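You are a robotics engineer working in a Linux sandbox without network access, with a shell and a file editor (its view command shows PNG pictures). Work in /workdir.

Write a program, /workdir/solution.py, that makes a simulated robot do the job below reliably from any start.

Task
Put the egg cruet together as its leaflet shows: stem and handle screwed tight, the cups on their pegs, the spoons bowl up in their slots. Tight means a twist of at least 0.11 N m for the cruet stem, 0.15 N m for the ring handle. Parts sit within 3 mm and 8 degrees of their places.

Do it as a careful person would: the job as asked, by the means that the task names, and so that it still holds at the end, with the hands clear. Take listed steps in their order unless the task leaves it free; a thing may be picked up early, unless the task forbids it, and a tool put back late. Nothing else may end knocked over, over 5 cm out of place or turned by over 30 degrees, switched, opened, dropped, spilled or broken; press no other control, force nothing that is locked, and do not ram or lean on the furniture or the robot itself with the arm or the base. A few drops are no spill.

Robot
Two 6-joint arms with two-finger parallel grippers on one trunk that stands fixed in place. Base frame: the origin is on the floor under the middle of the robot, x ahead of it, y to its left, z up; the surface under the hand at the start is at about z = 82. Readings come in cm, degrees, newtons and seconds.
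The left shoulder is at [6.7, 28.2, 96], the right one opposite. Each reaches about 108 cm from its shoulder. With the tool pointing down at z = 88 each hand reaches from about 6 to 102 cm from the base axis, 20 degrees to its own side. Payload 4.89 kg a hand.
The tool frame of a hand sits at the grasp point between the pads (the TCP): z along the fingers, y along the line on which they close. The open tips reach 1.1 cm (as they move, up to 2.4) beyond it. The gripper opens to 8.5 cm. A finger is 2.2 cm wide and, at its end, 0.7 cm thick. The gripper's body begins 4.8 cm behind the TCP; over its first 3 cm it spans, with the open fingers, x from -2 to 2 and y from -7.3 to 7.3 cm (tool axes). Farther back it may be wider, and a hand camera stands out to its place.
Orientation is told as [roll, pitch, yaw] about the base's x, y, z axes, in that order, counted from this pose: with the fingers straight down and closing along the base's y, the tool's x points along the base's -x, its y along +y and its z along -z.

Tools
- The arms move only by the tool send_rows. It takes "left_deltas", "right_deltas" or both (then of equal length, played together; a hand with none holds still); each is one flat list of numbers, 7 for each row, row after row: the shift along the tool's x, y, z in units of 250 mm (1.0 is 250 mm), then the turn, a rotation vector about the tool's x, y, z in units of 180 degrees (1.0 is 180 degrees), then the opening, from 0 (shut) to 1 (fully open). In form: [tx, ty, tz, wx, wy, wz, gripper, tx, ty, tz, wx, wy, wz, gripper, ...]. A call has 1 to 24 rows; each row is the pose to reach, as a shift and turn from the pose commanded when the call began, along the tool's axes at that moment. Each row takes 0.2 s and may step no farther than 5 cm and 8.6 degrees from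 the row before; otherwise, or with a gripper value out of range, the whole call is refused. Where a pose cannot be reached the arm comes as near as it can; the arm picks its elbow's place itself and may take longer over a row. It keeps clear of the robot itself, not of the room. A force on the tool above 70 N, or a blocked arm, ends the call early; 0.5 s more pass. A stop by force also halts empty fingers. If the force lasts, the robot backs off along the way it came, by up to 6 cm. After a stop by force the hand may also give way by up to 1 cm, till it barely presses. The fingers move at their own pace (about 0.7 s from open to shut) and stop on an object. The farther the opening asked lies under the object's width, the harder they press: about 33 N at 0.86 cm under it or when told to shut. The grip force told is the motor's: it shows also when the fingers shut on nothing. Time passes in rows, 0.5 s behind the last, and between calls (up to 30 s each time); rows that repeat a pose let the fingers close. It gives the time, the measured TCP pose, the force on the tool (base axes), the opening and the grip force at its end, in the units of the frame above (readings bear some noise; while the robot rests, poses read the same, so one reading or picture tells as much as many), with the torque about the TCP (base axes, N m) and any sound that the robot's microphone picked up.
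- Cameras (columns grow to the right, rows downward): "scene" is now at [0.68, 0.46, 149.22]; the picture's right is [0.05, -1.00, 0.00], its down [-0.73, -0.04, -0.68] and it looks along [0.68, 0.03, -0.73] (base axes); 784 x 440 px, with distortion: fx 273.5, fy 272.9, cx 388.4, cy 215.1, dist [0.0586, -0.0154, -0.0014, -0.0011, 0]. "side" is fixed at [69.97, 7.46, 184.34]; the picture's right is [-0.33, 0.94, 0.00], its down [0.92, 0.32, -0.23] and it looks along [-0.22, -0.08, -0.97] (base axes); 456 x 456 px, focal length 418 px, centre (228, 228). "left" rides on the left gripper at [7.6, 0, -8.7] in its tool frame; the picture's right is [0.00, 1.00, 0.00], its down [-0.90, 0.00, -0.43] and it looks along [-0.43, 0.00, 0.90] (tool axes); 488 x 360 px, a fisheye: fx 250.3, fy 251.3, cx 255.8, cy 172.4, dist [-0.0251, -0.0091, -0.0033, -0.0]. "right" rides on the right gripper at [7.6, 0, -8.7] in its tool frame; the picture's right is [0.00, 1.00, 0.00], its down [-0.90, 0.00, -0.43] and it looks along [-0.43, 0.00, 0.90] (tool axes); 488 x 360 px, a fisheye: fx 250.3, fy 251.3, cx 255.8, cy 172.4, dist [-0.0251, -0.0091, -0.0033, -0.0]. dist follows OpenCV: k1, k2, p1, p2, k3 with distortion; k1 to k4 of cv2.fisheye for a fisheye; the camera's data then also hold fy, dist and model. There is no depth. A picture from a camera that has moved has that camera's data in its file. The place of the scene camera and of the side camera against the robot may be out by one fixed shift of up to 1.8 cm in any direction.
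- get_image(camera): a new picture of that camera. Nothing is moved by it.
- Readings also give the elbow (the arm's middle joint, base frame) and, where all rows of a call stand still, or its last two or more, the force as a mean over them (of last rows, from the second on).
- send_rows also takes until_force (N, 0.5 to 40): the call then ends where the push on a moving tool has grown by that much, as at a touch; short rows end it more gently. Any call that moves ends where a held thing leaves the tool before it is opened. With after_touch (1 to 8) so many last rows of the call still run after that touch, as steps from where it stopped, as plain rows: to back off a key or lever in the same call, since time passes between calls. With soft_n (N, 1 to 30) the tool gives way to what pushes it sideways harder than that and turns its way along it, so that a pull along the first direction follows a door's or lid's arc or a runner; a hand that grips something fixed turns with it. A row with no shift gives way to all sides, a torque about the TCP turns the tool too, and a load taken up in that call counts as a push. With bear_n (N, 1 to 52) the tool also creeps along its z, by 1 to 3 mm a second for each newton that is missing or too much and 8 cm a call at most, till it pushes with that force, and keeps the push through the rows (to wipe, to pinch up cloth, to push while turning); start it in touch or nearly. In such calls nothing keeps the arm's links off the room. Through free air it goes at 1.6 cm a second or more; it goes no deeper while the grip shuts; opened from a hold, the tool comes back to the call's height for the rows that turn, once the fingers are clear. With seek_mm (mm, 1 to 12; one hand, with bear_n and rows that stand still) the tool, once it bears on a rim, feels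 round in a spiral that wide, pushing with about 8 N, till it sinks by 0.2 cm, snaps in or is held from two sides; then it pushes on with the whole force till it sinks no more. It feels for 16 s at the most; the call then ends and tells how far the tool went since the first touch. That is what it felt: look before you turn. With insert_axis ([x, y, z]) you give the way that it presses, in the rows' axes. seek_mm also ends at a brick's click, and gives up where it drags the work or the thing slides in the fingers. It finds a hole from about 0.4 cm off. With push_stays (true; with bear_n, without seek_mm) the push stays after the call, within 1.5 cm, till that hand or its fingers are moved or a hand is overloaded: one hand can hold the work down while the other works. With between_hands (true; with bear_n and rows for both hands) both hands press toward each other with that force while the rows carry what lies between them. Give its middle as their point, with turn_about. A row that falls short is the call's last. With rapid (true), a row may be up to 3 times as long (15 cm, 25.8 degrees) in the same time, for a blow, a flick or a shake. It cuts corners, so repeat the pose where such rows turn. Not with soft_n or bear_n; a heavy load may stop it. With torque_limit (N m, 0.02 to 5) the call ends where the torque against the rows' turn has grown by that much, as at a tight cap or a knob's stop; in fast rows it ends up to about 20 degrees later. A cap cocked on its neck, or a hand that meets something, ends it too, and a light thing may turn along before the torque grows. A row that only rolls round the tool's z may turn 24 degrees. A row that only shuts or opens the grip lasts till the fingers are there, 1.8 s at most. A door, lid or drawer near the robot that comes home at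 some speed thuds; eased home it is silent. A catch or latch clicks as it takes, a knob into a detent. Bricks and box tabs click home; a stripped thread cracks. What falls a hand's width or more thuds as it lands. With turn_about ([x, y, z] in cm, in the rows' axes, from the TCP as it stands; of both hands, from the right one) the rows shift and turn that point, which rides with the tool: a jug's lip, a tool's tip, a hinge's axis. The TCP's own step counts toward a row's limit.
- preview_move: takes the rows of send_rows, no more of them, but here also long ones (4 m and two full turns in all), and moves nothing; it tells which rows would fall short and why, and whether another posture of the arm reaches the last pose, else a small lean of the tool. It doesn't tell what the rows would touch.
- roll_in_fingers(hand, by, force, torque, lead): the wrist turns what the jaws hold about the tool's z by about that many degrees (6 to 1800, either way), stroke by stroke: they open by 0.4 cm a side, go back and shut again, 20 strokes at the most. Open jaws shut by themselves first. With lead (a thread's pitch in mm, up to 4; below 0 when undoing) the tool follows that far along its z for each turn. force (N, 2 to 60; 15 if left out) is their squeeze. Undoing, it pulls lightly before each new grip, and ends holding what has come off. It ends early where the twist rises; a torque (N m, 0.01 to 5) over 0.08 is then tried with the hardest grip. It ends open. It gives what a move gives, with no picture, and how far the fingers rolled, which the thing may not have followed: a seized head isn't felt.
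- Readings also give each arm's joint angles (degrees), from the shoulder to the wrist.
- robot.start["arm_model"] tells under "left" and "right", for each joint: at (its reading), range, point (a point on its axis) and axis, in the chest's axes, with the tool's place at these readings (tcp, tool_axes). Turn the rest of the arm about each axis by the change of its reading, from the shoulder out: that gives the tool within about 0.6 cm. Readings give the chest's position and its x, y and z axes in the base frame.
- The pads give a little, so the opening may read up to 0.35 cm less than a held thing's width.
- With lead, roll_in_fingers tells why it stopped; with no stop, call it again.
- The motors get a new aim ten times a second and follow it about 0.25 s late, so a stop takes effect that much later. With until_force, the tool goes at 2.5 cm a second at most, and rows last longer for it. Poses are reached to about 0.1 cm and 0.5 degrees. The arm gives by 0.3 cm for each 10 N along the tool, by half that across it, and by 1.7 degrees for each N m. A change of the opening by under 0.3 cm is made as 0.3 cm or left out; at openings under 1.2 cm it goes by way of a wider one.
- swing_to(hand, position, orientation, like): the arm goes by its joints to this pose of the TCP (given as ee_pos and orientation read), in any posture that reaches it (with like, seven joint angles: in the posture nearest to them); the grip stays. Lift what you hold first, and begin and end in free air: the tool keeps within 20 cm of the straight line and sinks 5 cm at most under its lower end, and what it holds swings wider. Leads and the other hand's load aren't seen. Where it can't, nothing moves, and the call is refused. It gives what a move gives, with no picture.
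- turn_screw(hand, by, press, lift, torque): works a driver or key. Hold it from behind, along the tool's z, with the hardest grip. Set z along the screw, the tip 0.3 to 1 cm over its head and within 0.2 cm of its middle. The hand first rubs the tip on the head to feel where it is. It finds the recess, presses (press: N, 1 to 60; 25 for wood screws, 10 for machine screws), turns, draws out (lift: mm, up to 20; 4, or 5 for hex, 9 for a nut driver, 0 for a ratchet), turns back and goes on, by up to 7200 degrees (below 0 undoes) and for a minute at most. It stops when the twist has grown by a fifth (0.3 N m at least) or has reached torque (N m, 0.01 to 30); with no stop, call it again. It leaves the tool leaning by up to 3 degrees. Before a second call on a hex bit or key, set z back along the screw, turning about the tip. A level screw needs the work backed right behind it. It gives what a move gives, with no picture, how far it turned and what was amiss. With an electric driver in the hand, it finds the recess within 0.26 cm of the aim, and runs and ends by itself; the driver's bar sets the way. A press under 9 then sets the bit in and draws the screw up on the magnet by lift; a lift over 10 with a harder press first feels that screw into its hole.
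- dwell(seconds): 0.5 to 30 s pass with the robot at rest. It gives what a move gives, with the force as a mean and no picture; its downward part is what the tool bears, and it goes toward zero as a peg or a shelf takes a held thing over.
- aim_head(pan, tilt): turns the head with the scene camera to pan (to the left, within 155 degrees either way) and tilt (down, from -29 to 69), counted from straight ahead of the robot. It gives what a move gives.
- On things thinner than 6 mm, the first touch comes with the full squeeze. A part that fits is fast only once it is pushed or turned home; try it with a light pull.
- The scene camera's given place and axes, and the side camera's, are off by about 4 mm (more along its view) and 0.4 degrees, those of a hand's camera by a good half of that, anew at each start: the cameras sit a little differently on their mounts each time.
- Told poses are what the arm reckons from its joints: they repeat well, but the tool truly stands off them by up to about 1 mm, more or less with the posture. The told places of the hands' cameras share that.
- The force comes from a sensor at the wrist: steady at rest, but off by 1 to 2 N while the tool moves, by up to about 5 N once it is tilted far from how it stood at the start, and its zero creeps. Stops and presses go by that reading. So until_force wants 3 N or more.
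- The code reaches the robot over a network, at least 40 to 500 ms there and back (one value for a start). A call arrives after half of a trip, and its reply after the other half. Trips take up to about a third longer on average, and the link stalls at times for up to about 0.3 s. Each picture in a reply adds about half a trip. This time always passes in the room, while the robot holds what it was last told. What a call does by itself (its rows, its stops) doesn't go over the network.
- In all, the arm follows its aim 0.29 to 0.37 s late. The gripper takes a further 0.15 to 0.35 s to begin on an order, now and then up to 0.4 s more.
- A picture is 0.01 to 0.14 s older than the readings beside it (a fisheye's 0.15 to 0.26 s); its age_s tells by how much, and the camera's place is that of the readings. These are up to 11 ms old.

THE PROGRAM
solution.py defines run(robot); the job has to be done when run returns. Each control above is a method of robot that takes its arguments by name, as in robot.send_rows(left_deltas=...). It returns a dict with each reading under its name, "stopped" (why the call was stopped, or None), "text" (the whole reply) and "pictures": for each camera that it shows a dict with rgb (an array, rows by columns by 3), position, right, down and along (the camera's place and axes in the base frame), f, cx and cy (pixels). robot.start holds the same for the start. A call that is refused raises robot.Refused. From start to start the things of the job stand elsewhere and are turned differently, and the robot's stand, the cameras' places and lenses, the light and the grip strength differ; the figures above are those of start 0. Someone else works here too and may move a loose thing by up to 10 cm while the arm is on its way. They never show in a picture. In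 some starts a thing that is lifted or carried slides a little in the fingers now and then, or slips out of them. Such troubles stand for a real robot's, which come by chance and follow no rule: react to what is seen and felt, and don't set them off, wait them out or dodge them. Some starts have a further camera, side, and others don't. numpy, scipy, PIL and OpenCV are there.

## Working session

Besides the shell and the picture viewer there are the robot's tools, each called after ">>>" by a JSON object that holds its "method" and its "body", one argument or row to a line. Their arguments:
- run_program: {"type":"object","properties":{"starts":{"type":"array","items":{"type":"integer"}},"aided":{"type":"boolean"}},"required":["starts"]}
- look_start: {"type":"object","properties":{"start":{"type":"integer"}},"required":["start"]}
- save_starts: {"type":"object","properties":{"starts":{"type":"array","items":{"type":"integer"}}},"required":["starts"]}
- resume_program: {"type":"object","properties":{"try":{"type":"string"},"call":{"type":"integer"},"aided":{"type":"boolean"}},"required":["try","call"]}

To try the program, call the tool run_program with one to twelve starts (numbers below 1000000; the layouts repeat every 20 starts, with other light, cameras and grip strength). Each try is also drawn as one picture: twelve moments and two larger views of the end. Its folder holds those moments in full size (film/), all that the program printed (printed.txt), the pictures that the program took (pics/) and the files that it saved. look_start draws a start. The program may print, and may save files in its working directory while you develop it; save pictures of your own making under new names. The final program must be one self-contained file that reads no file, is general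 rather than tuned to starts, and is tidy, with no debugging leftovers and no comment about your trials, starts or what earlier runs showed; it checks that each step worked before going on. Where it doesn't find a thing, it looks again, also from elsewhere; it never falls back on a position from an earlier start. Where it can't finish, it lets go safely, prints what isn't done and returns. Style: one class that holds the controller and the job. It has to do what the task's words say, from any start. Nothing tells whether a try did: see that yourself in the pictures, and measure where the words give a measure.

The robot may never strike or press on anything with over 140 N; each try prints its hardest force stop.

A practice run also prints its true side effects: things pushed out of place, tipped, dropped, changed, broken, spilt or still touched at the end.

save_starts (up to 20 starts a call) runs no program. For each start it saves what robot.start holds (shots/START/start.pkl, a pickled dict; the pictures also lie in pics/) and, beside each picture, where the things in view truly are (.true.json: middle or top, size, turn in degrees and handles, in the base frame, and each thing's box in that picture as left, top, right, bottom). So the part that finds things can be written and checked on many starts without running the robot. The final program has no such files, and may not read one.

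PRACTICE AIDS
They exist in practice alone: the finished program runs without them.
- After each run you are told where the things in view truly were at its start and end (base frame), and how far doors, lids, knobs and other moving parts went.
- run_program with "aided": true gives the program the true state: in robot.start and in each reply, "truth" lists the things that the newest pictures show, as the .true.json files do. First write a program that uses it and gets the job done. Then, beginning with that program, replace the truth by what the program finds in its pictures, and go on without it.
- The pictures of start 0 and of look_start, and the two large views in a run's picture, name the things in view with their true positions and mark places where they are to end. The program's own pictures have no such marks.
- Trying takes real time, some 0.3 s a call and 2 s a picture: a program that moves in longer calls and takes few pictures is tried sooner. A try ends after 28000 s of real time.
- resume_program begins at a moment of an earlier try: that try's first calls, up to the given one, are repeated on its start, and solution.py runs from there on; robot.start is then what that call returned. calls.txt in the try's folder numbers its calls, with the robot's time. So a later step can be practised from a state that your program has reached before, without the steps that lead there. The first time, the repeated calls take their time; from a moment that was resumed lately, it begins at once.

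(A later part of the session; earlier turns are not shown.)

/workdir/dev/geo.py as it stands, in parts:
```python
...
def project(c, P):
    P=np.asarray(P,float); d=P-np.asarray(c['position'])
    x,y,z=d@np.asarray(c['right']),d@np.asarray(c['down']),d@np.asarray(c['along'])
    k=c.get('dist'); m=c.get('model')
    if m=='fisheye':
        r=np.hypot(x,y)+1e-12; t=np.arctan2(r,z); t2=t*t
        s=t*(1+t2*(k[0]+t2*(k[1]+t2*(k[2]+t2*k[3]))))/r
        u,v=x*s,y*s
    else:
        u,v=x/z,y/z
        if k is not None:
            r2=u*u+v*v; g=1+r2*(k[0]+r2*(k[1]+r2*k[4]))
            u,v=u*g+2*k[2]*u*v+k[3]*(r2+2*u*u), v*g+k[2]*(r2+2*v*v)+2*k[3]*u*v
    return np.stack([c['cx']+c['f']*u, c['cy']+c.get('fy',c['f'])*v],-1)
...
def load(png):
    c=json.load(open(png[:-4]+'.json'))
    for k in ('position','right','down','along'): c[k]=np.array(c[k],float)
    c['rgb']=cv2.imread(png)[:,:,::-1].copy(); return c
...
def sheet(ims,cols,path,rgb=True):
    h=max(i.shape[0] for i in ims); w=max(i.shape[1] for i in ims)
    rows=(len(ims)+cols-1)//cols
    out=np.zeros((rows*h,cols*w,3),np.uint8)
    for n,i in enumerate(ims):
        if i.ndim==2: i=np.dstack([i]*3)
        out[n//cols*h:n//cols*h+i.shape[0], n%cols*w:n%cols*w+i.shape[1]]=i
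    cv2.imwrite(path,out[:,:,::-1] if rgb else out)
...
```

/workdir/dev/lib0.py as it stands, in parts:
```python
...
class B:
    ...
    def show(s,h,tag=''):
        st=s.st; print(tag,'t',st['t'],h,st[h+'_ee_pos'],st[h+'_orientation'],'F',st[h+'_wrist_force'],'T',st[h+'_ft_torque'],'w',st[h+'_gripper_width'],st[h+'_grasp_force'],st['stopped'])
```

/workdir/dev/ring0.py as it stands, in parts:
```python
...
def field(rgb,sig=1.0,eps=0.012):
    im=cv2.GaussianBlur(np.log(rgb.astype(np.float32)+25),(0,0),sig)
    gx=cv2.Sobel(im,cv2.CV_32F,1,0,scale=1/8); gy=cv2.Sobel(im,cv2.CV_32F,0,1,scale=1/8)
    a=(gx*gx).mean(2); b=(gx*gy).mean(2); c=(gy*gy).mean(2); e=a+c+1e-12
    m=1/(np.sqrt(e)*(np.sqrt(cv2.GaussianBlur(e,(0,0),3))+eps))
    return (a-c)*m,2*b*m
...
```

View /workdir/v/a.png

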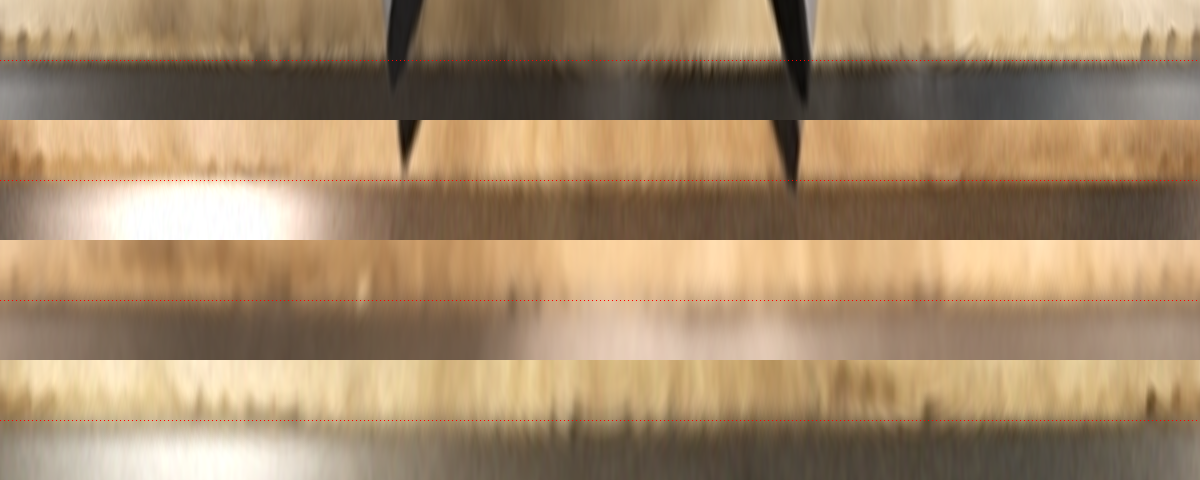

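```bash
cd /workdir/dev; python3 -c "
from geo import *
L=np.load('LN.npy'); G=Rot.from_rotvec(np.radians([0.0,-0.142,0])).as_matrix()
L=L@G.T+[-0.093,0,0]
sg=[1,1,-1,-1,1,-1,1,-1,-1,-1,-1]
for l,s in zip(L,sg):
    l=l if s>0 else l[::-1]
    print('    ('+', '.join('%.3f'%v for v in l.ravel())+'),')
"
cat > p1_head.py <<'EOF'
"""Puts the egg cruet together: stem, cups, spoon plate, collar, ring handle, spoons.

Lengths are in cm and angles in degrees. Parts are found by fitting their outlines to the pictures of the hand
cameras; a pose is a pair (point, rotation matrix).
"""
from types import SimpleNamespace as Record

import cv2
import numpy as np
from scipy.optimize import least_squares
from scipy.spatial.transform import Rotation

HANDS = ("left", "right")
X, Y, Z = np.eye(3)
DOWN = np.diag([-1.0, 1.0, -1.0])
FULL_WIDTH = 8.5

EOF
cat > p2_geom.py <<'EOF'

# ---------------------------------------------------------------- geometry

def unit(v):
    v = np.asarray(v, float)
    return v / (np.linalg.norm(v, axis=-1, keepdims=True) + 1e-12)


def turn(axis, degrees):
    return Rotation.from_rotvec(unit(axis) * np.radians(degrees)).as_matrix()


def upright(yaw=0.0):
    """The tool pointing straight down."""
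    return turn(Z, yaw) @ DOWN


def heading(yaw):
    return np.array([np.cos(np.radians(yaw)), np.sin(np.radians(yaw)), 0.0])


def bearing(v):
    return np.degrees(np.arctan2(v[1], v[0]))


def wrap(angle, period=360.0):
    return (angle + period / 2) % period - period / 2


def angle_between(a, b):
    return np.degrees(np.arccos(np.clip(unit(a) @ unit(b), -1, 1)))


def aligning(a, b):
    """The smallest rotation that takes direction a to direction b."""
    return turn(np.cross(a, b), angle_between(a, b))


def flat(v):
    return np.array([v[0], v[1], 0.0])


def at_height(v, z):
    return np.array([v[0], v[1], z])


def apart(a, b):
    return float(np.hypot(a[0] - b[0], a[1] - b[1]))


def tip_reach(width):
    """How far the finger tips stand beyond the TCP at this opening."""
    return np.sqrt(5.75 ** 2 - (width / 2 - 0.57) ** 2) - 3.3


# ---------------------------------------------------------------- pictures

def project(view, points):
    """Pixels of points, for a fisheye or a plain lens."""
    x, y, z = np.moveaxis((points - view.position) @ view.axes, -1, 0)
    k = view.dist
    if view.fisheye:
        r = np.hypot(x, y) + 1e-9
        t = np.arctan2(r, z)
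        t2 = t * t
        s = t * (1 + t2 * (k[0] + t2 * (k[1] + t2 * (k[2] + t2 * k[3])))) / r
        u, v = x * s, y * s
    else:
        z = np.maximum(z, 1e-3)
        x, y = np.clip(x / z, -2, 2), np.clip(y / z, -2, 2)
        r2 = x * x + y * y
        s = 1 + r2 * (k[0] + r2 * (k[1] + r2 * k[4]))
        u = x * s + 2 * k[2] * x * y + k[3] * (r2 + 2 * x * x)
        v = y * s + k[2] * (r2 + 2 * y * y) + 2 * k[3] * x * y
    return np.stack([u, v], -1) * view.focal + view.centre


def project_edges(view, points, tangents):
    """Pixels of edge points, and the edges' unit normals in the picture."""
    pixels = project(view, points)
    along = unit(project(view, points + 0.01 * tangents) - pixels)
    return pixels, np.stack([-along[..., 1], along[..., 0]], -1)


def sample(image, pixels):
    """The image at a two-dimensional array of pixels; zero outside it."""
    return cv2.remap(image, pixels.astype(np.float32), None, cv2.INTER_LINEAR)


def edge_field(rgb, blur=0.7, floor=1.5):
    """Edge strength against the local contrast, as a vector at twice the gradient's angle."""
    image = cv2.GaussianBlur(rgb.astype(np.float32), (0, 0), blur)
    gx = cv2.Scharr(image, cv2.CV_32F, 1, 0, scale=1 / 32)
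    gy = cv2.Scharr(image, cv2.CV_32F, 0, 1, scale=1 / 32)
    xx, xy, yy = (gx * gx).mean(2), (gx * gy).mean(2), (gy * gy).mean(2)
    energy = xx + yy + 1e-9
    gain = 1 / (np.sqrt(energy) * (np.sqrt(cv2.GaussianBlur(energy, (0, 0), 3.0)) + floor))
    return np.dstack([(xx - yy) * gain, 2 * xy * gain])


def response(field, normals):
    """How strongly samples of an edge field show edges with these normals."""
    nx, ny = normals[..., 0], normals[..., 1]
    return field[..., 0] * (nx * nx - ny * ny) + field[..., 1] * 2 * nx * ny


def make_view(picture):
    axes = np.array([picture["right"], picture["down"], picture["along"]], float).T
    return Record(rgb=picture["rgb"], position=np.array(picture["position"], float),
                  axes=Rotation.from_matrix(axes).as_matrix(), fisheye=picture.get("model") == "fisheye",
                  focal=np.array([picture["f"], picture.get("fy", picture["f"])]),
                  centre=np.array([picture["cx"], picture["cy"]]), dist=np.array(picture.get("dist", np.zeros(5))),
                  valid=np.ones(picture["rgb"].shape[:2], np.float32), field=edge_field(picture["rgb"]))


def moved(view, position, axes):
    return Record(**{**vars(view), "position": position, "axes": axes})


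def calibrate_mount(view):
    """Where a hand camera truly sits, from the open gripper's outline in its picture.

    The view is given in the tool's frame. Returns the view at its true place and the share of the outline that fits.
    """
    points, tangents, sides = [], [], []
    for edge in np.reshape(GRIPPER_EDGES, (-1, 2, 3)):
        for side in (1, -1):
            a, b = edge * [1, side, 1]
            count = int(np.clip(np.linalg.norm(b - a) * 6, 4, 12))
            points += list(np.linspace(a, b, count))
            tangents += [b - a] * count
            sides += [side] * count
    points, tangents, sides = np.array(points), np.array(tangents), np.array(sides)[:, None]
    grey = cv2.GaussianBlur(view.rgb.astype(np.float32).mean(2), (0, 0), 0.8)
    rows = np.arange(len(points))[:, None]

    def mounted(x):
        return moved(view, view.position + x[:3], view.axes @ Rotation.from_rotvec(x[3:6], degrees=True).as_matrix())

    def outline(x):
        pixels, normals = project_edges(mounted(x), points, tangents)
        return pixels + normals * sides * (x[6] - 1.0), normals * sides

    def misfit(x, seen):
        pixels, normals = outline(x)
        return ((seen - pixels) * normals).sum(1)

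    x = np.zeros(7)
    for span, spread in ((24, 6.0), (12, 3.0), (6, 1.5), (3, 0.5), (2, 0.3)):
        pixels, normals = outline(x)
        steps = np.arange(-span - 2, span + 2.01, 0.25)
        inner, before, after = (sample(grey, pixels[:, None] + normals[:, None] * (steps + d)[:, None])
                                for d in (-2.5, -0.75, 0.75))
        rise = after - before
        near = np.clip((rise / (inner + 15)).argmax(1)[:, None] + np.arange(-2, 7), 0, len(steps) - 1)
        peak = near[rows, rise[rows, near].argmax(1)[:, None]]
        near = np.clip(peak + np.arange(-5, 6), 0, len(steps) - 1)
        weight = np.maximum(rise[rows, near] - 0.6 * rise[rows, peak], 0) + 1e-9
        seen = pixels + normals * ((weight * steps[near]).sum(1) / weight.sum(1))[:, None]
        good = rise[rows, peak][:, 0] > 12
        x = least_squares(lambda x: np.r_[misfit(x, seen)[good], x * spread], x, f_scale=spread,
                          loss="soft_l1" if spread > 1 else "cauchy").x
    return mounted(x), float(np.mean(good & (np.abs(misfit(x, seen)) < 0.6)))


def gripper_boxes(width):
    """The gripper at this opening as convex bodies, each given by its corners in the tool's frame."""
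    pad, tip = width / 2, tip_reach(width)
    knuckle = tip - 4.7
    shapes = [(1.1, [(pad, tip), (pad + 0.7, tip), (pad + 1.5, tip - 3.8), (pad, tip - 3.8)]),
              (1.85, [(pad + 0.1, knuckle + 0.6), (pad + 1.4, knuckle + 0.6), (2.0, -8.3), (0.7, -7.3)]),
              (1.35, [(pad + 1.0, knuckle + 0.7), (pad + 3.3, knuckle + 0.5), (pad + 3.4, knuckle - 1.0),
                      (pad / 3 + 5.6, -8.5), (3.0, -8.5)])]
    bodies = [np.array([(x, side * y, z) for x in (-half, half) for y, z in corners])
              for half, corners in shapes for side in (1, -1)]
    return bodies + [np.array([(x, y, z) for x in (-1.8, 1.8) for y in (-2.6, 2.6) for z in (-4.8, -8.5)])]


def open_area(view, width):
    """The part of a hand camera's picture (the view in the tool's frame) that shows the room."""
    hidden = np.zeros(view.rgb.shape[:2], np.uint8)
    for corners in gripper_boxes(width):
        edges = np.linspace(corners[:, None], corners[None], 5).reshape(-1, 3)
        cv2.fillConvexPoly(hidden, cv2.convexHull(np.round(project(view, edges)).astype(np.int32)), 1)
    v, u = np.indices(hidden.shape)
    hidden[np.hypot(u - view.centre[0], v - view.centre[1]) > 0.97 * view.focal[0]] = 1
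    return 1.0 - cv2.dilate(hidden, np.ones((5, 5))).astype(np.float32)

EOF
```

```text
    (-1.164, 4.275, 1.186, -1.167, 4.275, -1.838),
    (0.794, 4.237, 1.137, -0.530, 4.222, 1.136),
    (0.977, 4.882, 1.077, 0.963, 4.319, 1.069),
    (0.650, 5.727, -1.973, 0.692, 5.692, -0.344),
    (1.550, 3.155, -4.605, 1.606, 2.284, -5.635),
    (1.680, 3.061, -6.653, 1.657, 4.053, -5.502),
    (-1.262, 6.259, -3.843, -1.341, 6.015, -6.160),
    (1.104, 7.199, -7.062, 1.148, 7.544, -4.091),
    (0.999, 1.419, -4.776, 0.989, 0.936, -4.769),
    (0.972, 0.715, -4.783, 0.988, 0.206, -4.930),
    (0.610, 6.646, -3.097, 0.713, 6.111, -2.993),
```

```bash
cd /workdir/dev; cat >> p1_head.py <<'EOF'
# Straight edges of the open gripper as its own camera sees them (tool frame, from - to); the other finger mirrors them.
GRIPPER_EDGES = (
    (-1.164, 4.275, 1.186, -1.167, 4.275, -1.838), (0.794, 4.237, 1.137, -0.530, 4.222, 1.136),
    (0.977, 4.882, 1.077, 0.963, 4.319, 1.069), (0.650, 5.727, -1.973, 0.692, 5.692, -0.344),
    (1.550, 3.155, -4.605, 1.606, 2.284, -5.635), (1.680, 3.061, -6.653, 1.657, 4.053, -5.502),
    (-1.262, 6.259, -3.843, -1.341, 6.015, -6.160), (1.104, 7.199, -7.062, 1.148, 7.544, -4.091),
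    (0.999, 1.419, -4.776, 0.989, 0.936, -4.769), (0.972, 0.715, -4.783, 0.988, 0.206, -4.930),
    (0.610, 6.646, -3.097, 0.713, 6.111, -2.993))

EOF
cat > p3_shape.py <<'EOF'

# ---------------------------------------------------------------- shapes and their outlines

def lathe(profile, rims, at=(0, 0, 0), smooth=True):
    """A turned body about z. Its profile (radius, height) runs from below, round the outside, to the top."""
    profile = np.array(profile, float)
    low, grain = profile[:, 1].min(), 0.025
    solid = np.zeros((int(np.ptp(profile[:, 1]) / grain) + 2, int(profile[:, 0].max() / grain) + 2), np.uint8)
    cv2.fillPoly(solid, [np.round((profile - [0, low]) / grain).astype(np.int32)], 1)
    solid = cv2.erode(np.pad(solid, 1), np.ones((3, 3)))[1:-1, 1:-1]
    return Record(profile=profile, rims=rims, at=np.array(at, float), solid=solid, low=low, grain=grain, smooth=smooth)


def circle(radius, count):
    a = np.linspace(0, 2 * np.pi, count, endpoint=False)
    return radius * np.c_[np.cos(a), np.sin(a), 0 * a], np.c_[-np.sin(a), np.cos(a), 0 * a]


def strokes(lines, step):
    """Points and tangents along straight lines, each given by its two ends."""
    points, tangents = [], []
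    for a, b in np.array(lines, float):
        count = max(1, int(round(np.linalg.norm(b - a) / step)))
        points += [a + (b - a) * (i + 0.5) / count for i in range(count)]
        tangents += [unit(b - a)] * count
    return np.array(points), np.array(tangents)


def shape(bodies=(), lines=(), ring=None, step=0.2):
    """A part: turned bodies, sharp straight edges, and a round ring in the xz plane (height, radius, half thickness)."""
    return Record(bodies=bodies, lines=strokes(lines, step / 2) if len(lines) else None, ring=ring, step=step)


def outline(part, eye):
    """Points and tangents of the edges that an eye at this place in the part's frame sees."""
    found = [part.lines] if part.lines else []
    for body in part.bodies:
        for radius, height in body.rims:
            points, tangents = circle(radius, int(np.clip(2 * np.pi * radius / part.step, 12, 120)))
            found.append((points + body.at + height * Z, tangents))
        if body.smooth:
            ends = np.insert(body.profile, 1, 0, axis=1)
            points, slopes = strokes(np.stack([ends[:-1], ends[1:]], 1), part.step)
            points, slopes = points[slopes[:, 2] > 0.1], slopes[slopes[:, 2] > 0.1]
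            sight = eye - body.at
            cos = (points[:, 0] + slopes[:, 0] / slopes[:, 2] * (sight[2] - points[:, 2])) / (apart(sight, 0 * Z) + 1e-9)
            points, slopes, cos = (a[np.abs(cos) < 0.97] for a in (points, slopes, cos))
            for side in (1, -1):
                a = np.radians(bearing(sight)) + side * np.arccos(cos)
                out = np.c_[np.cos(a), np.sin(a), 0 * a]
                found.append((body.at + out * points[:, :1] + Z * points[:, 2:], out * slopes[:, :1] + Z * slopes[:, 2:]))
    if part.ring:
        height, radius, half = part.ring
        points, tangents = (a[:, [0, 2, 1]] for a in circle(radius, int(2 * np.pi * radius / part.step)))
        points = points + height * Z
        across = np.cross(tangents, unit(eye - points))
        clear = np.linalg.norm(across, axis=1) > 0.4
        found += [((points + side * half * unit(across))[clear], tangents[clear]) for side in (1, -1)]
    points, tangents = (np.vstack(a) for a in zip(*found))
    probes = points[:, None] + unit(eye - points)[:, None] * np.geomspace(0.08, 9.0, 40)[:, None]
    seen = np.ones(len(points), bool)
    for body in part.bodies:
        q = probes - body.at
        cell = np.stack([np.maximum(np.hypot(q[..., 0], q[..., 1]), 2 * body.grain), q[..., 2] - body.low], -1)
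        seen &= ~sample(body.solid, cell / body.grain).any(1)
    return points[seen], tangents[seen]


def shift(direction, reach):
    """A freedom for fit: a shift of up to this far."""
    return np.r_[unit(direction) * reach, 0, 0, 0]


def swing(axis, degrees, about=(0, 0, 0)):
    """A freedom for fit: a turn of up to this much, about a point given from the pose's own."""
    w = unit(axis) * np.radians(degrees)
    return np.r_[-np.cross(w, about), w]


def match(views, part, pose):
    """How well each view shows the part's outline at this pose, and how many of its points it could show."""
    scores, counts = [], []
    for view in views:
        points, tangents = outline(part, (view.position - pose[0]) @ pose[1])
        pixels, normals = project_edges(view, pose[0] + points @ pose[1].T, tangents @ pose[1].T)
        counts.append(sample(view.valid, pixels[None]).sum())
        scores.append(np.maximum(response(sample(view.field, pixels[None])[0], normals), -0.2).sum() / (counts[-1] + 5))
    return np.array(scores), np.array(counts)


def fit(views, part, pose, freedoms, scales=(1.0, 0.3, 0.1)):
    """The pose within these freedoms at which the part's outline best meets the views' edges, and its score."""
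    point, axes = pose
    freedoms = np.array(freedoms)
    dice = np.random.default_rng(0)
    for scale in scales:
        pixels, normals, slopes = [], [], []
        for view in views:
            points, tangents = outline(part, (view.position - point) @ axes)
            arms = points @ axes.T
            pixel, normal = project_edges(view, point + arms, tangents @ axes.T)
            steps = freedoms[:, None, :3] + np.cross(freedoms[:, None, 3:], arms)
            pixels.append(pixel)
            normals.append(normal)
            slopes.append(((project(view, point + arms + 0.01 * steps) - pixel) * normal).sum(-1) * 100 * scale)
        slopes = np.hstack(slopes)
        span = np.clip(np.abs(slopes).sum(0).max(), 2.0, 45.0)
        offsets = np.linspace(-span, span, 2 * int(min(4 * span, 50)) + 1)
        table = np.vstack([response(sample(view.field, pixel[:, None] + normal[:, None] * offsets[:, None]), normal[:, None])
                           for view, pixel, normal in zip(views, pixels, normals)])
        table = np.maximum(table, -0.2).astype(np.float32)
        rows = np.arange(len(table), dtype=np.float32)
        best, spread = np.zeros(len(freedoms)), np.full(len(freedoms), 0.6)
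        for count in (150 * len(freedoms), 120, 80, 60, 60):
            trials = np.clip(best + spread * dice.standard_normal((count, len(freedoms))), -1, 1)
            trials[0] = best
            columns = (trials @ slopes + span) / (offsets[1] - offsets[0])
            worth = sample(table, np.stack([columns, np.broadcast_to(rows, columns.shape)], -1)).sum(1)
            elite = trials[np.argsort(-worth)[:8]]
            best, spread = elite[0], np.maximum(np.sqrt(((elite - elite[0]) ** 2).mean(0)), 0.3 * spread)
        step = best * scale @ freedoms
        point, axes = point + step[:3], Rotation.from_rotvec(step[3:]).as_matrix() @ axes
    scores, counts = match(views, part, (point, axes))
    return (point, axes), float(scores @ counts / (counts.sum() + 1e-9))


def plan_maps(views, middle, half, grain=0.15):
    """Returns a function that gives, for a height, the views' edges laid on that level plane and averaged."""
    xs, ys = (middle[i] + np.arange(-half[i], half[i], grain) for i in (0, 1))
    cache = {}

    def level(z):
        if z not in cache:
            grid = np.stack(np.broadcast_arrays(xs[None], ys[:, None], z), -1)
            total, weights = 0.0, 0.3
            for view in views:
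                pixels = project(view, grid)
                weight = cv2.erode(sample(view.valid, pixels), np.ones((3, 3))) * unit(view.position - grid)[..., 2] ** 2
                total = total + edge_field(sample(view.rgb, pixels), 0.8, 2.0) * weight[..., None]
                weights = weights + weight
            cache[z] = cv2.GaussianBlur((total / weights[..., None]).astype(np.float32), (0, 0), 0.7)
        return cache[z]

    return Record(level=level, xs=xs, ys=ys, grain=grain)


def search(maps, part, rests, count, gap):
    """The likeliest poses of a part, among these ways to rest (height, rotation), at least a gap apart."""
    best = np.full((len(maps.ys), len(maps.xs)), -9.0, np.float32)
    which = np.zeros(best.shape, int)
    for index, (z, axes) in enumerate(rests):
        points, tangents = (a @ axes.T for a in outline(part, (40 * Z + 0.01 * X) @ axes))
        points, tangents = points[np.abs(tangents[:, 2]) < 0.5], unit(tangents[np.abs(tangents[:, 2]) < 0.5, :2])
        levels = np.round((points[:, 2] + z) / 0.6) * 0.6
        cells = np.round(points[:, :2] / maps.grain).astype(int)
        size = np.abs(cells).max()
        total = np.zeros_like(best)
        for height in np.unique(levels):
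            here = levels == height
            tx, ty = tangents[here].T
            for channel, weights in enumerate((ty * ty - tx * tx, -2 * tx * ty)):
                kernel = np.zeros((2 * size + 1,) * 2, np.float32)
                np.add.at(kernel, (cells[here, 1] + size, cells[here, 0] + size), weights / len(points))
                total += cv2.filter2D(maps.level(round(height, 1))[..., channel], -1, kernel, borderType=cv2.BORDER_CONSTANT)
        which[total > best] = index
        best = np.maximum(best, total)
    poses = []
    for _ in range(count):
        j, i = np.unravel_index(best.argmax(), best.shape)
        z, axes = rests[which[j, i]]
        poses.append(((np.array([maps.xs[i], maps.ys[j], z]), axes), float(best[j, i])))
        cv2.circle(best, (int(i), int(j)), int(gap / maps.grain), -9.0, -1)
    return poses

EOF
cat > p4_parts.py <<'EOF'

# ---------------------------------------------------------------- the parts

PEG_CIRCLE, PEG_HEIGHT, BOSS_HEIGHT, STUD_TOP = 6.8, 1.0, 1.25, 2.3
BASE_DISC = shape([lathe([(0, -1), (9.0, -1), (9.0, 0), (0, 0)], [(9.0, 0.0)], smooth=False)])
BASE_BOSS = lathe([(0, 0), (2.0, 0), (1.0, BOSS_HEIGHT), (0.3, BOSS_HEIGHT), (0.3, STUD_TOP), (0, STUD_TOP)],
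                  [(2.0, 0.0), (1.0, BOSS_HEIGHT), (0.3, STUD_TOP)])
BASE_PEGS = [lathe([(0, 0), (0.35, 0), (0.35, PEG_HEIGHT), (0, PEG_HEIGHT)], [(0.35, 0.0), (0.35, PEG_HEIGHT)],
                   PEG_CIRCLE * heading(60 * i)) for i in range(6)]
BASE = shape([*BASE_DISC.bodies, BASE_BOSS, *BASE_PEGS], step=0.15)

EOF
cat > off.py <<'EOF'
"""offline helpers on top of the solution parts"""
import glob, json, pickle, os, sys, time
import geo
from geo import sheet, start, truth, load
for f in sorted(glob.glob('/workdir/dev/p[1-4]_*.py')): exec(compile(open(f).read(),f,'exec'))
np.set_printoptions(suppress=True,precision=2,linewidth=200)
A0=np.array([[0,1,0],[-0.9028,0,-0.4301],[-0.4301,0,0.9028]]).T; A0/=np.linalg.norm(A0,axis=0)
TOLD={'left':np.array([7.5665,.0992,-8.5307]),'right':np.array([7.5688,.1203,-8.785])}
def cal_views(pics,hand,calpics=None,widths=None):
    V=[make_view(p) for p in pics]; calpics=calpics or pics
    v=moved(V[0],TOLD[hand],A0); v.rgb=np.median([p['rgb'] for p in calpics],0)
    m,q=calibrate_mount(v); out=[]
    for i,w in enumerate(V):
        R=w.axes@A0.T; p=w.position-R@TOLD[hand]; w=moved(w,p+R@m.position,R@m.axes); w.valid=open_area(m,8.5 if widths is None else widths[i]); w.field=w.field*w.valid[...,None]; w.tool=(p,R); out.append(w)
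    return out
def run_views(run,hand,skip=1):
    fs=sorted(glob.glob(f'/workdir/runs/{run}/pics/*{hand}.png')); P=[load(f) for f in fs]
    return cal_views(P[skip:],hand,P)
def draw(view,part,pose,half=None,size=400,dots=True,centre=None):
    pts,_=outline(part,(view.position-pose[0])@pose[1]); u=project(view,pose[0]+pts@pose[1].T)
    c=(u.max(0)+u.min(0))/2 if centre is None else project(view,centre); half=half or (np.ptp(u,axis=0).max()/2+8); k=size/(2*half)
    im=cv2.warpAffine(view.rgb,np.array([[k,0,size/2-k*c[0]],[0,k,size/2-k*c[1]]]),(size,size),flags=cv2.INTER_CUBIC)
    if dots:
        for p in (u-c)*k+size/2: cv2.circle(im,(int(round(p[0])),int(round(p[1]))),1,(0,255,255),-1)
    return im
def label(im,t): cv2.putText(im,str(t),(3,14),0,0.5,(255,0,255),1); return im
EOF
cat > t1.py <<'EOF'
from off import *
import off
ctr={0:[61.45,-2.4],5:[60.75,-7.6],9:[64.5,-5.3]}
S=[]
for s in (0,5,9):
    for h in ('left','right'):
        V=cal_views([pickle.load(open(f,'rb')) for f in sorted(glob.glob(f'../runs/007_start{s}/{h}_*.pkl'))],h)
        t=time.time()
        pose,sc=fit(V,BASE_DISC,(np.r_[ctr[s],83.3],np.eye(3)),[shift(X,1),shift(Y,1),shift(Z,.5)])
        pose,sc=max((fit(V,BASE,(pose[0],turn(Z,a)),[swing(Z,5)],(1,)) for a in range(0,60,10)),key=lambda r:r[1])
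        pose,sc=fit(V,BASE,pose,[shift(X,.2),shift(Y,.2),shift(Z,.3),swing(Z,2)])
        print(s,h,pose[0],bearing(pose[1][:,0]),sc,time.time()-t); S.append((V,pose))
pickle.dump(S,open('S.pkl','wb'))
def tot(part): return np.mean([match([v for v in V if v.position[2]<105],part,p)[0].mean() for V,p in S])
def pegs(R,r,h0,h1): return shape([lathe([(0,h0),(r,h0),(r,h1),(0,h1)],[(r,h0),(r,h1)],R*heading(60*i)) for i in range(6)],step=.15)
print('R',[(R,round(tot(pegs(R,.35,0,1)),3)) for R in (6.7,6.75,6.8,6.85,6.9)])
print('r',[(R,round(tot(pegs(6.8,R,0,1)),3)) for R in (.25,.3,.35,.4)])
print('h1',[(R,round(tot(pegs(6.8,.3,0,R)),3)) for R in (.7,.8,.9,1,1.1,1.2)])
for r in (.25,.3,1,1.05,1.95,2.0,8.9,8.95,9): print(r,[(round(h,2),round(tot(shape([lathe([(0,h-.1),(r,h-.1),(r,h),(0,h)],[(r,h)],smooth=False)],step=.1)),2)) for h in np.arange(-.2,.25,.1)+(2.3 if r<.5 else 1.2 if r<1.5 else 0)])
V,p=S[2]; V2,p2=S[5]
sheet([draw(V[5],BASE,p,size=900),draw(V2[4],BASE,p2,size=900)],2,'../v/a.png')
EOF
python3 t1.py
```

```text
0 left [61.52 -2.29 83.42] 30.401386633934457 0.7941126648746051 2.045177698135376
0 right [61.49 -2.32 83.34] 30.271702703820658 0.7849803262301412 2.035932779312134
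5 left [60.74 -7.07 83.47] 32.54292414336848 0.7521912942663238 2.134526252746582
5 right [60.78 -7.1  83.35] 32.375777558904154 0.7486175712553357 2.297074556350708
9 left [64.64 -5.37 83.43] 36.44565722341339 0.7635288110285422 2.0948128700256348
9 right [64.49 -5.44 83.35] 36.63846908129689 0.7859575456393088 2.213437795639038
R [(6.7, np.float64(0.478)), (6.75, np.float64(0.527)), (6.8, np.float64(0.527)), (6.85, np.float64(0.488)), (6.9, np.float64(0.434))]
r [(0.25, np.float64(0.303)), (0.3, np.float64(0.421)), (0.35, np.float64(0.527)), (0.4, np.float64(0.568))]
h1 [(0.7, np.float64(0.466)), (0.8, np.float64(0.453)), (0.9, np.float64(0.442)), (1, np.float64(0.421)), (1.1, np.float64(0.389)), (1.2, np.float64(0.387))]
0.25 [(np.float64(2.1), np.float64(0.13)), (np.float64(2.2), np.float64(0.16)), (np.float64(2.3), np.float64(0.2)), (np.float64(2.4), np.float64(0.23)), (np.float64(2.5), np.float64(0.23))]
0.3 [(np.float64(2.1), np.float64(0.19)), (np.float64(2.2), np.float64(0.19)), (np.float64(2.3), np.float64(0.21)), (np.float64(2.4), np.float64(0.24)), (np.float64(2.5), np.float64(0.25))]
1 [(np.float64(1.0), np.float64(0.69)), (np.float64(1.1), np.float64(0.8)), (np.float64(1.2), np.float64(0.81)), (np.float64(1.3), np.float64(0.7)), (np.float64(1.4), np.float64(0.53))]
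1.05 [(np.float64(1.0), np.float64(0.62)), (np.float64(1.1), np.float64(0.7)), (np.float64(1.2), np.float64(0.7)), (np.float64(1.3), np.float64(0.63)), (np.float64(1.4), np.float64(0.53))]
1.95 [(np.float64(-0.2), np.float64(0.82)), (np.float64(-0.1), np.float64(0.89)), (np.float64(0.0), np.float64(0.9)), (np.float64(0.1), np.float64(0.83)), (np.float64(0.2), np.float64(0.71))]
2.0 [(np.float64(-0.2), np.float64(0.99)), (np.float64(-0.1), np.float64(1.06)), (np.float64(0.0), np.float64(1.04)), (np.float64(0.1), np.float64(0.93)), (np.float64(0.2), np.float64(0.76))]
8.9 [(np.float64(-0.2), np.float64(0.41)), (np.float64(-0.1), np.float64(0.59)), (np.float64(0.0), np.float64(0.83)), (np.float64(0.1), np.float64(1.05)), (np.float64(0.2), np.float64(1.14))]
8.95 [(np.float64(-0.2), np.float64(0.61)), (np.float64(-0.1), np.float64(0.85)), (np.float64(0.0), np.float64(1.09)), (np.float64(0.1), np.float64(1.23)), (np.float64(0.2), np.float64(1.18))]
9 [(np.float64(-0.2), np.float64(0.86)), (np.float64(-0.1), np.float64(1.09)), (np.float64(0.0), np.float64(1.26)), (np.float64(0.1), np.float64(1.25)), (np.float64(0.2), np.float64(1.05))]
```

```bash
cd /workdir; ls; ls dev; wc -l dev/p*.py
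```

```text
dev
pics
runs
shots
solution.py
start0
v
LN.npy
S.pkl
e1.py
e2.py
e3.py
e4.py
geo.py
geo0.py
lib0.py
mk.sh
off.py
p1_head.py
p2_geom.py
p3_shape.py
p4_parts.py
ring0.py
t1.py
t_base.py
t_cal.py
t_gauge.py
t_grip.py
   26 dev/p1_head.py
  188 dev/p2_geom.py
  174 dev/p3_shape.py
   11 dev/p4_parts.py
  399 total
```

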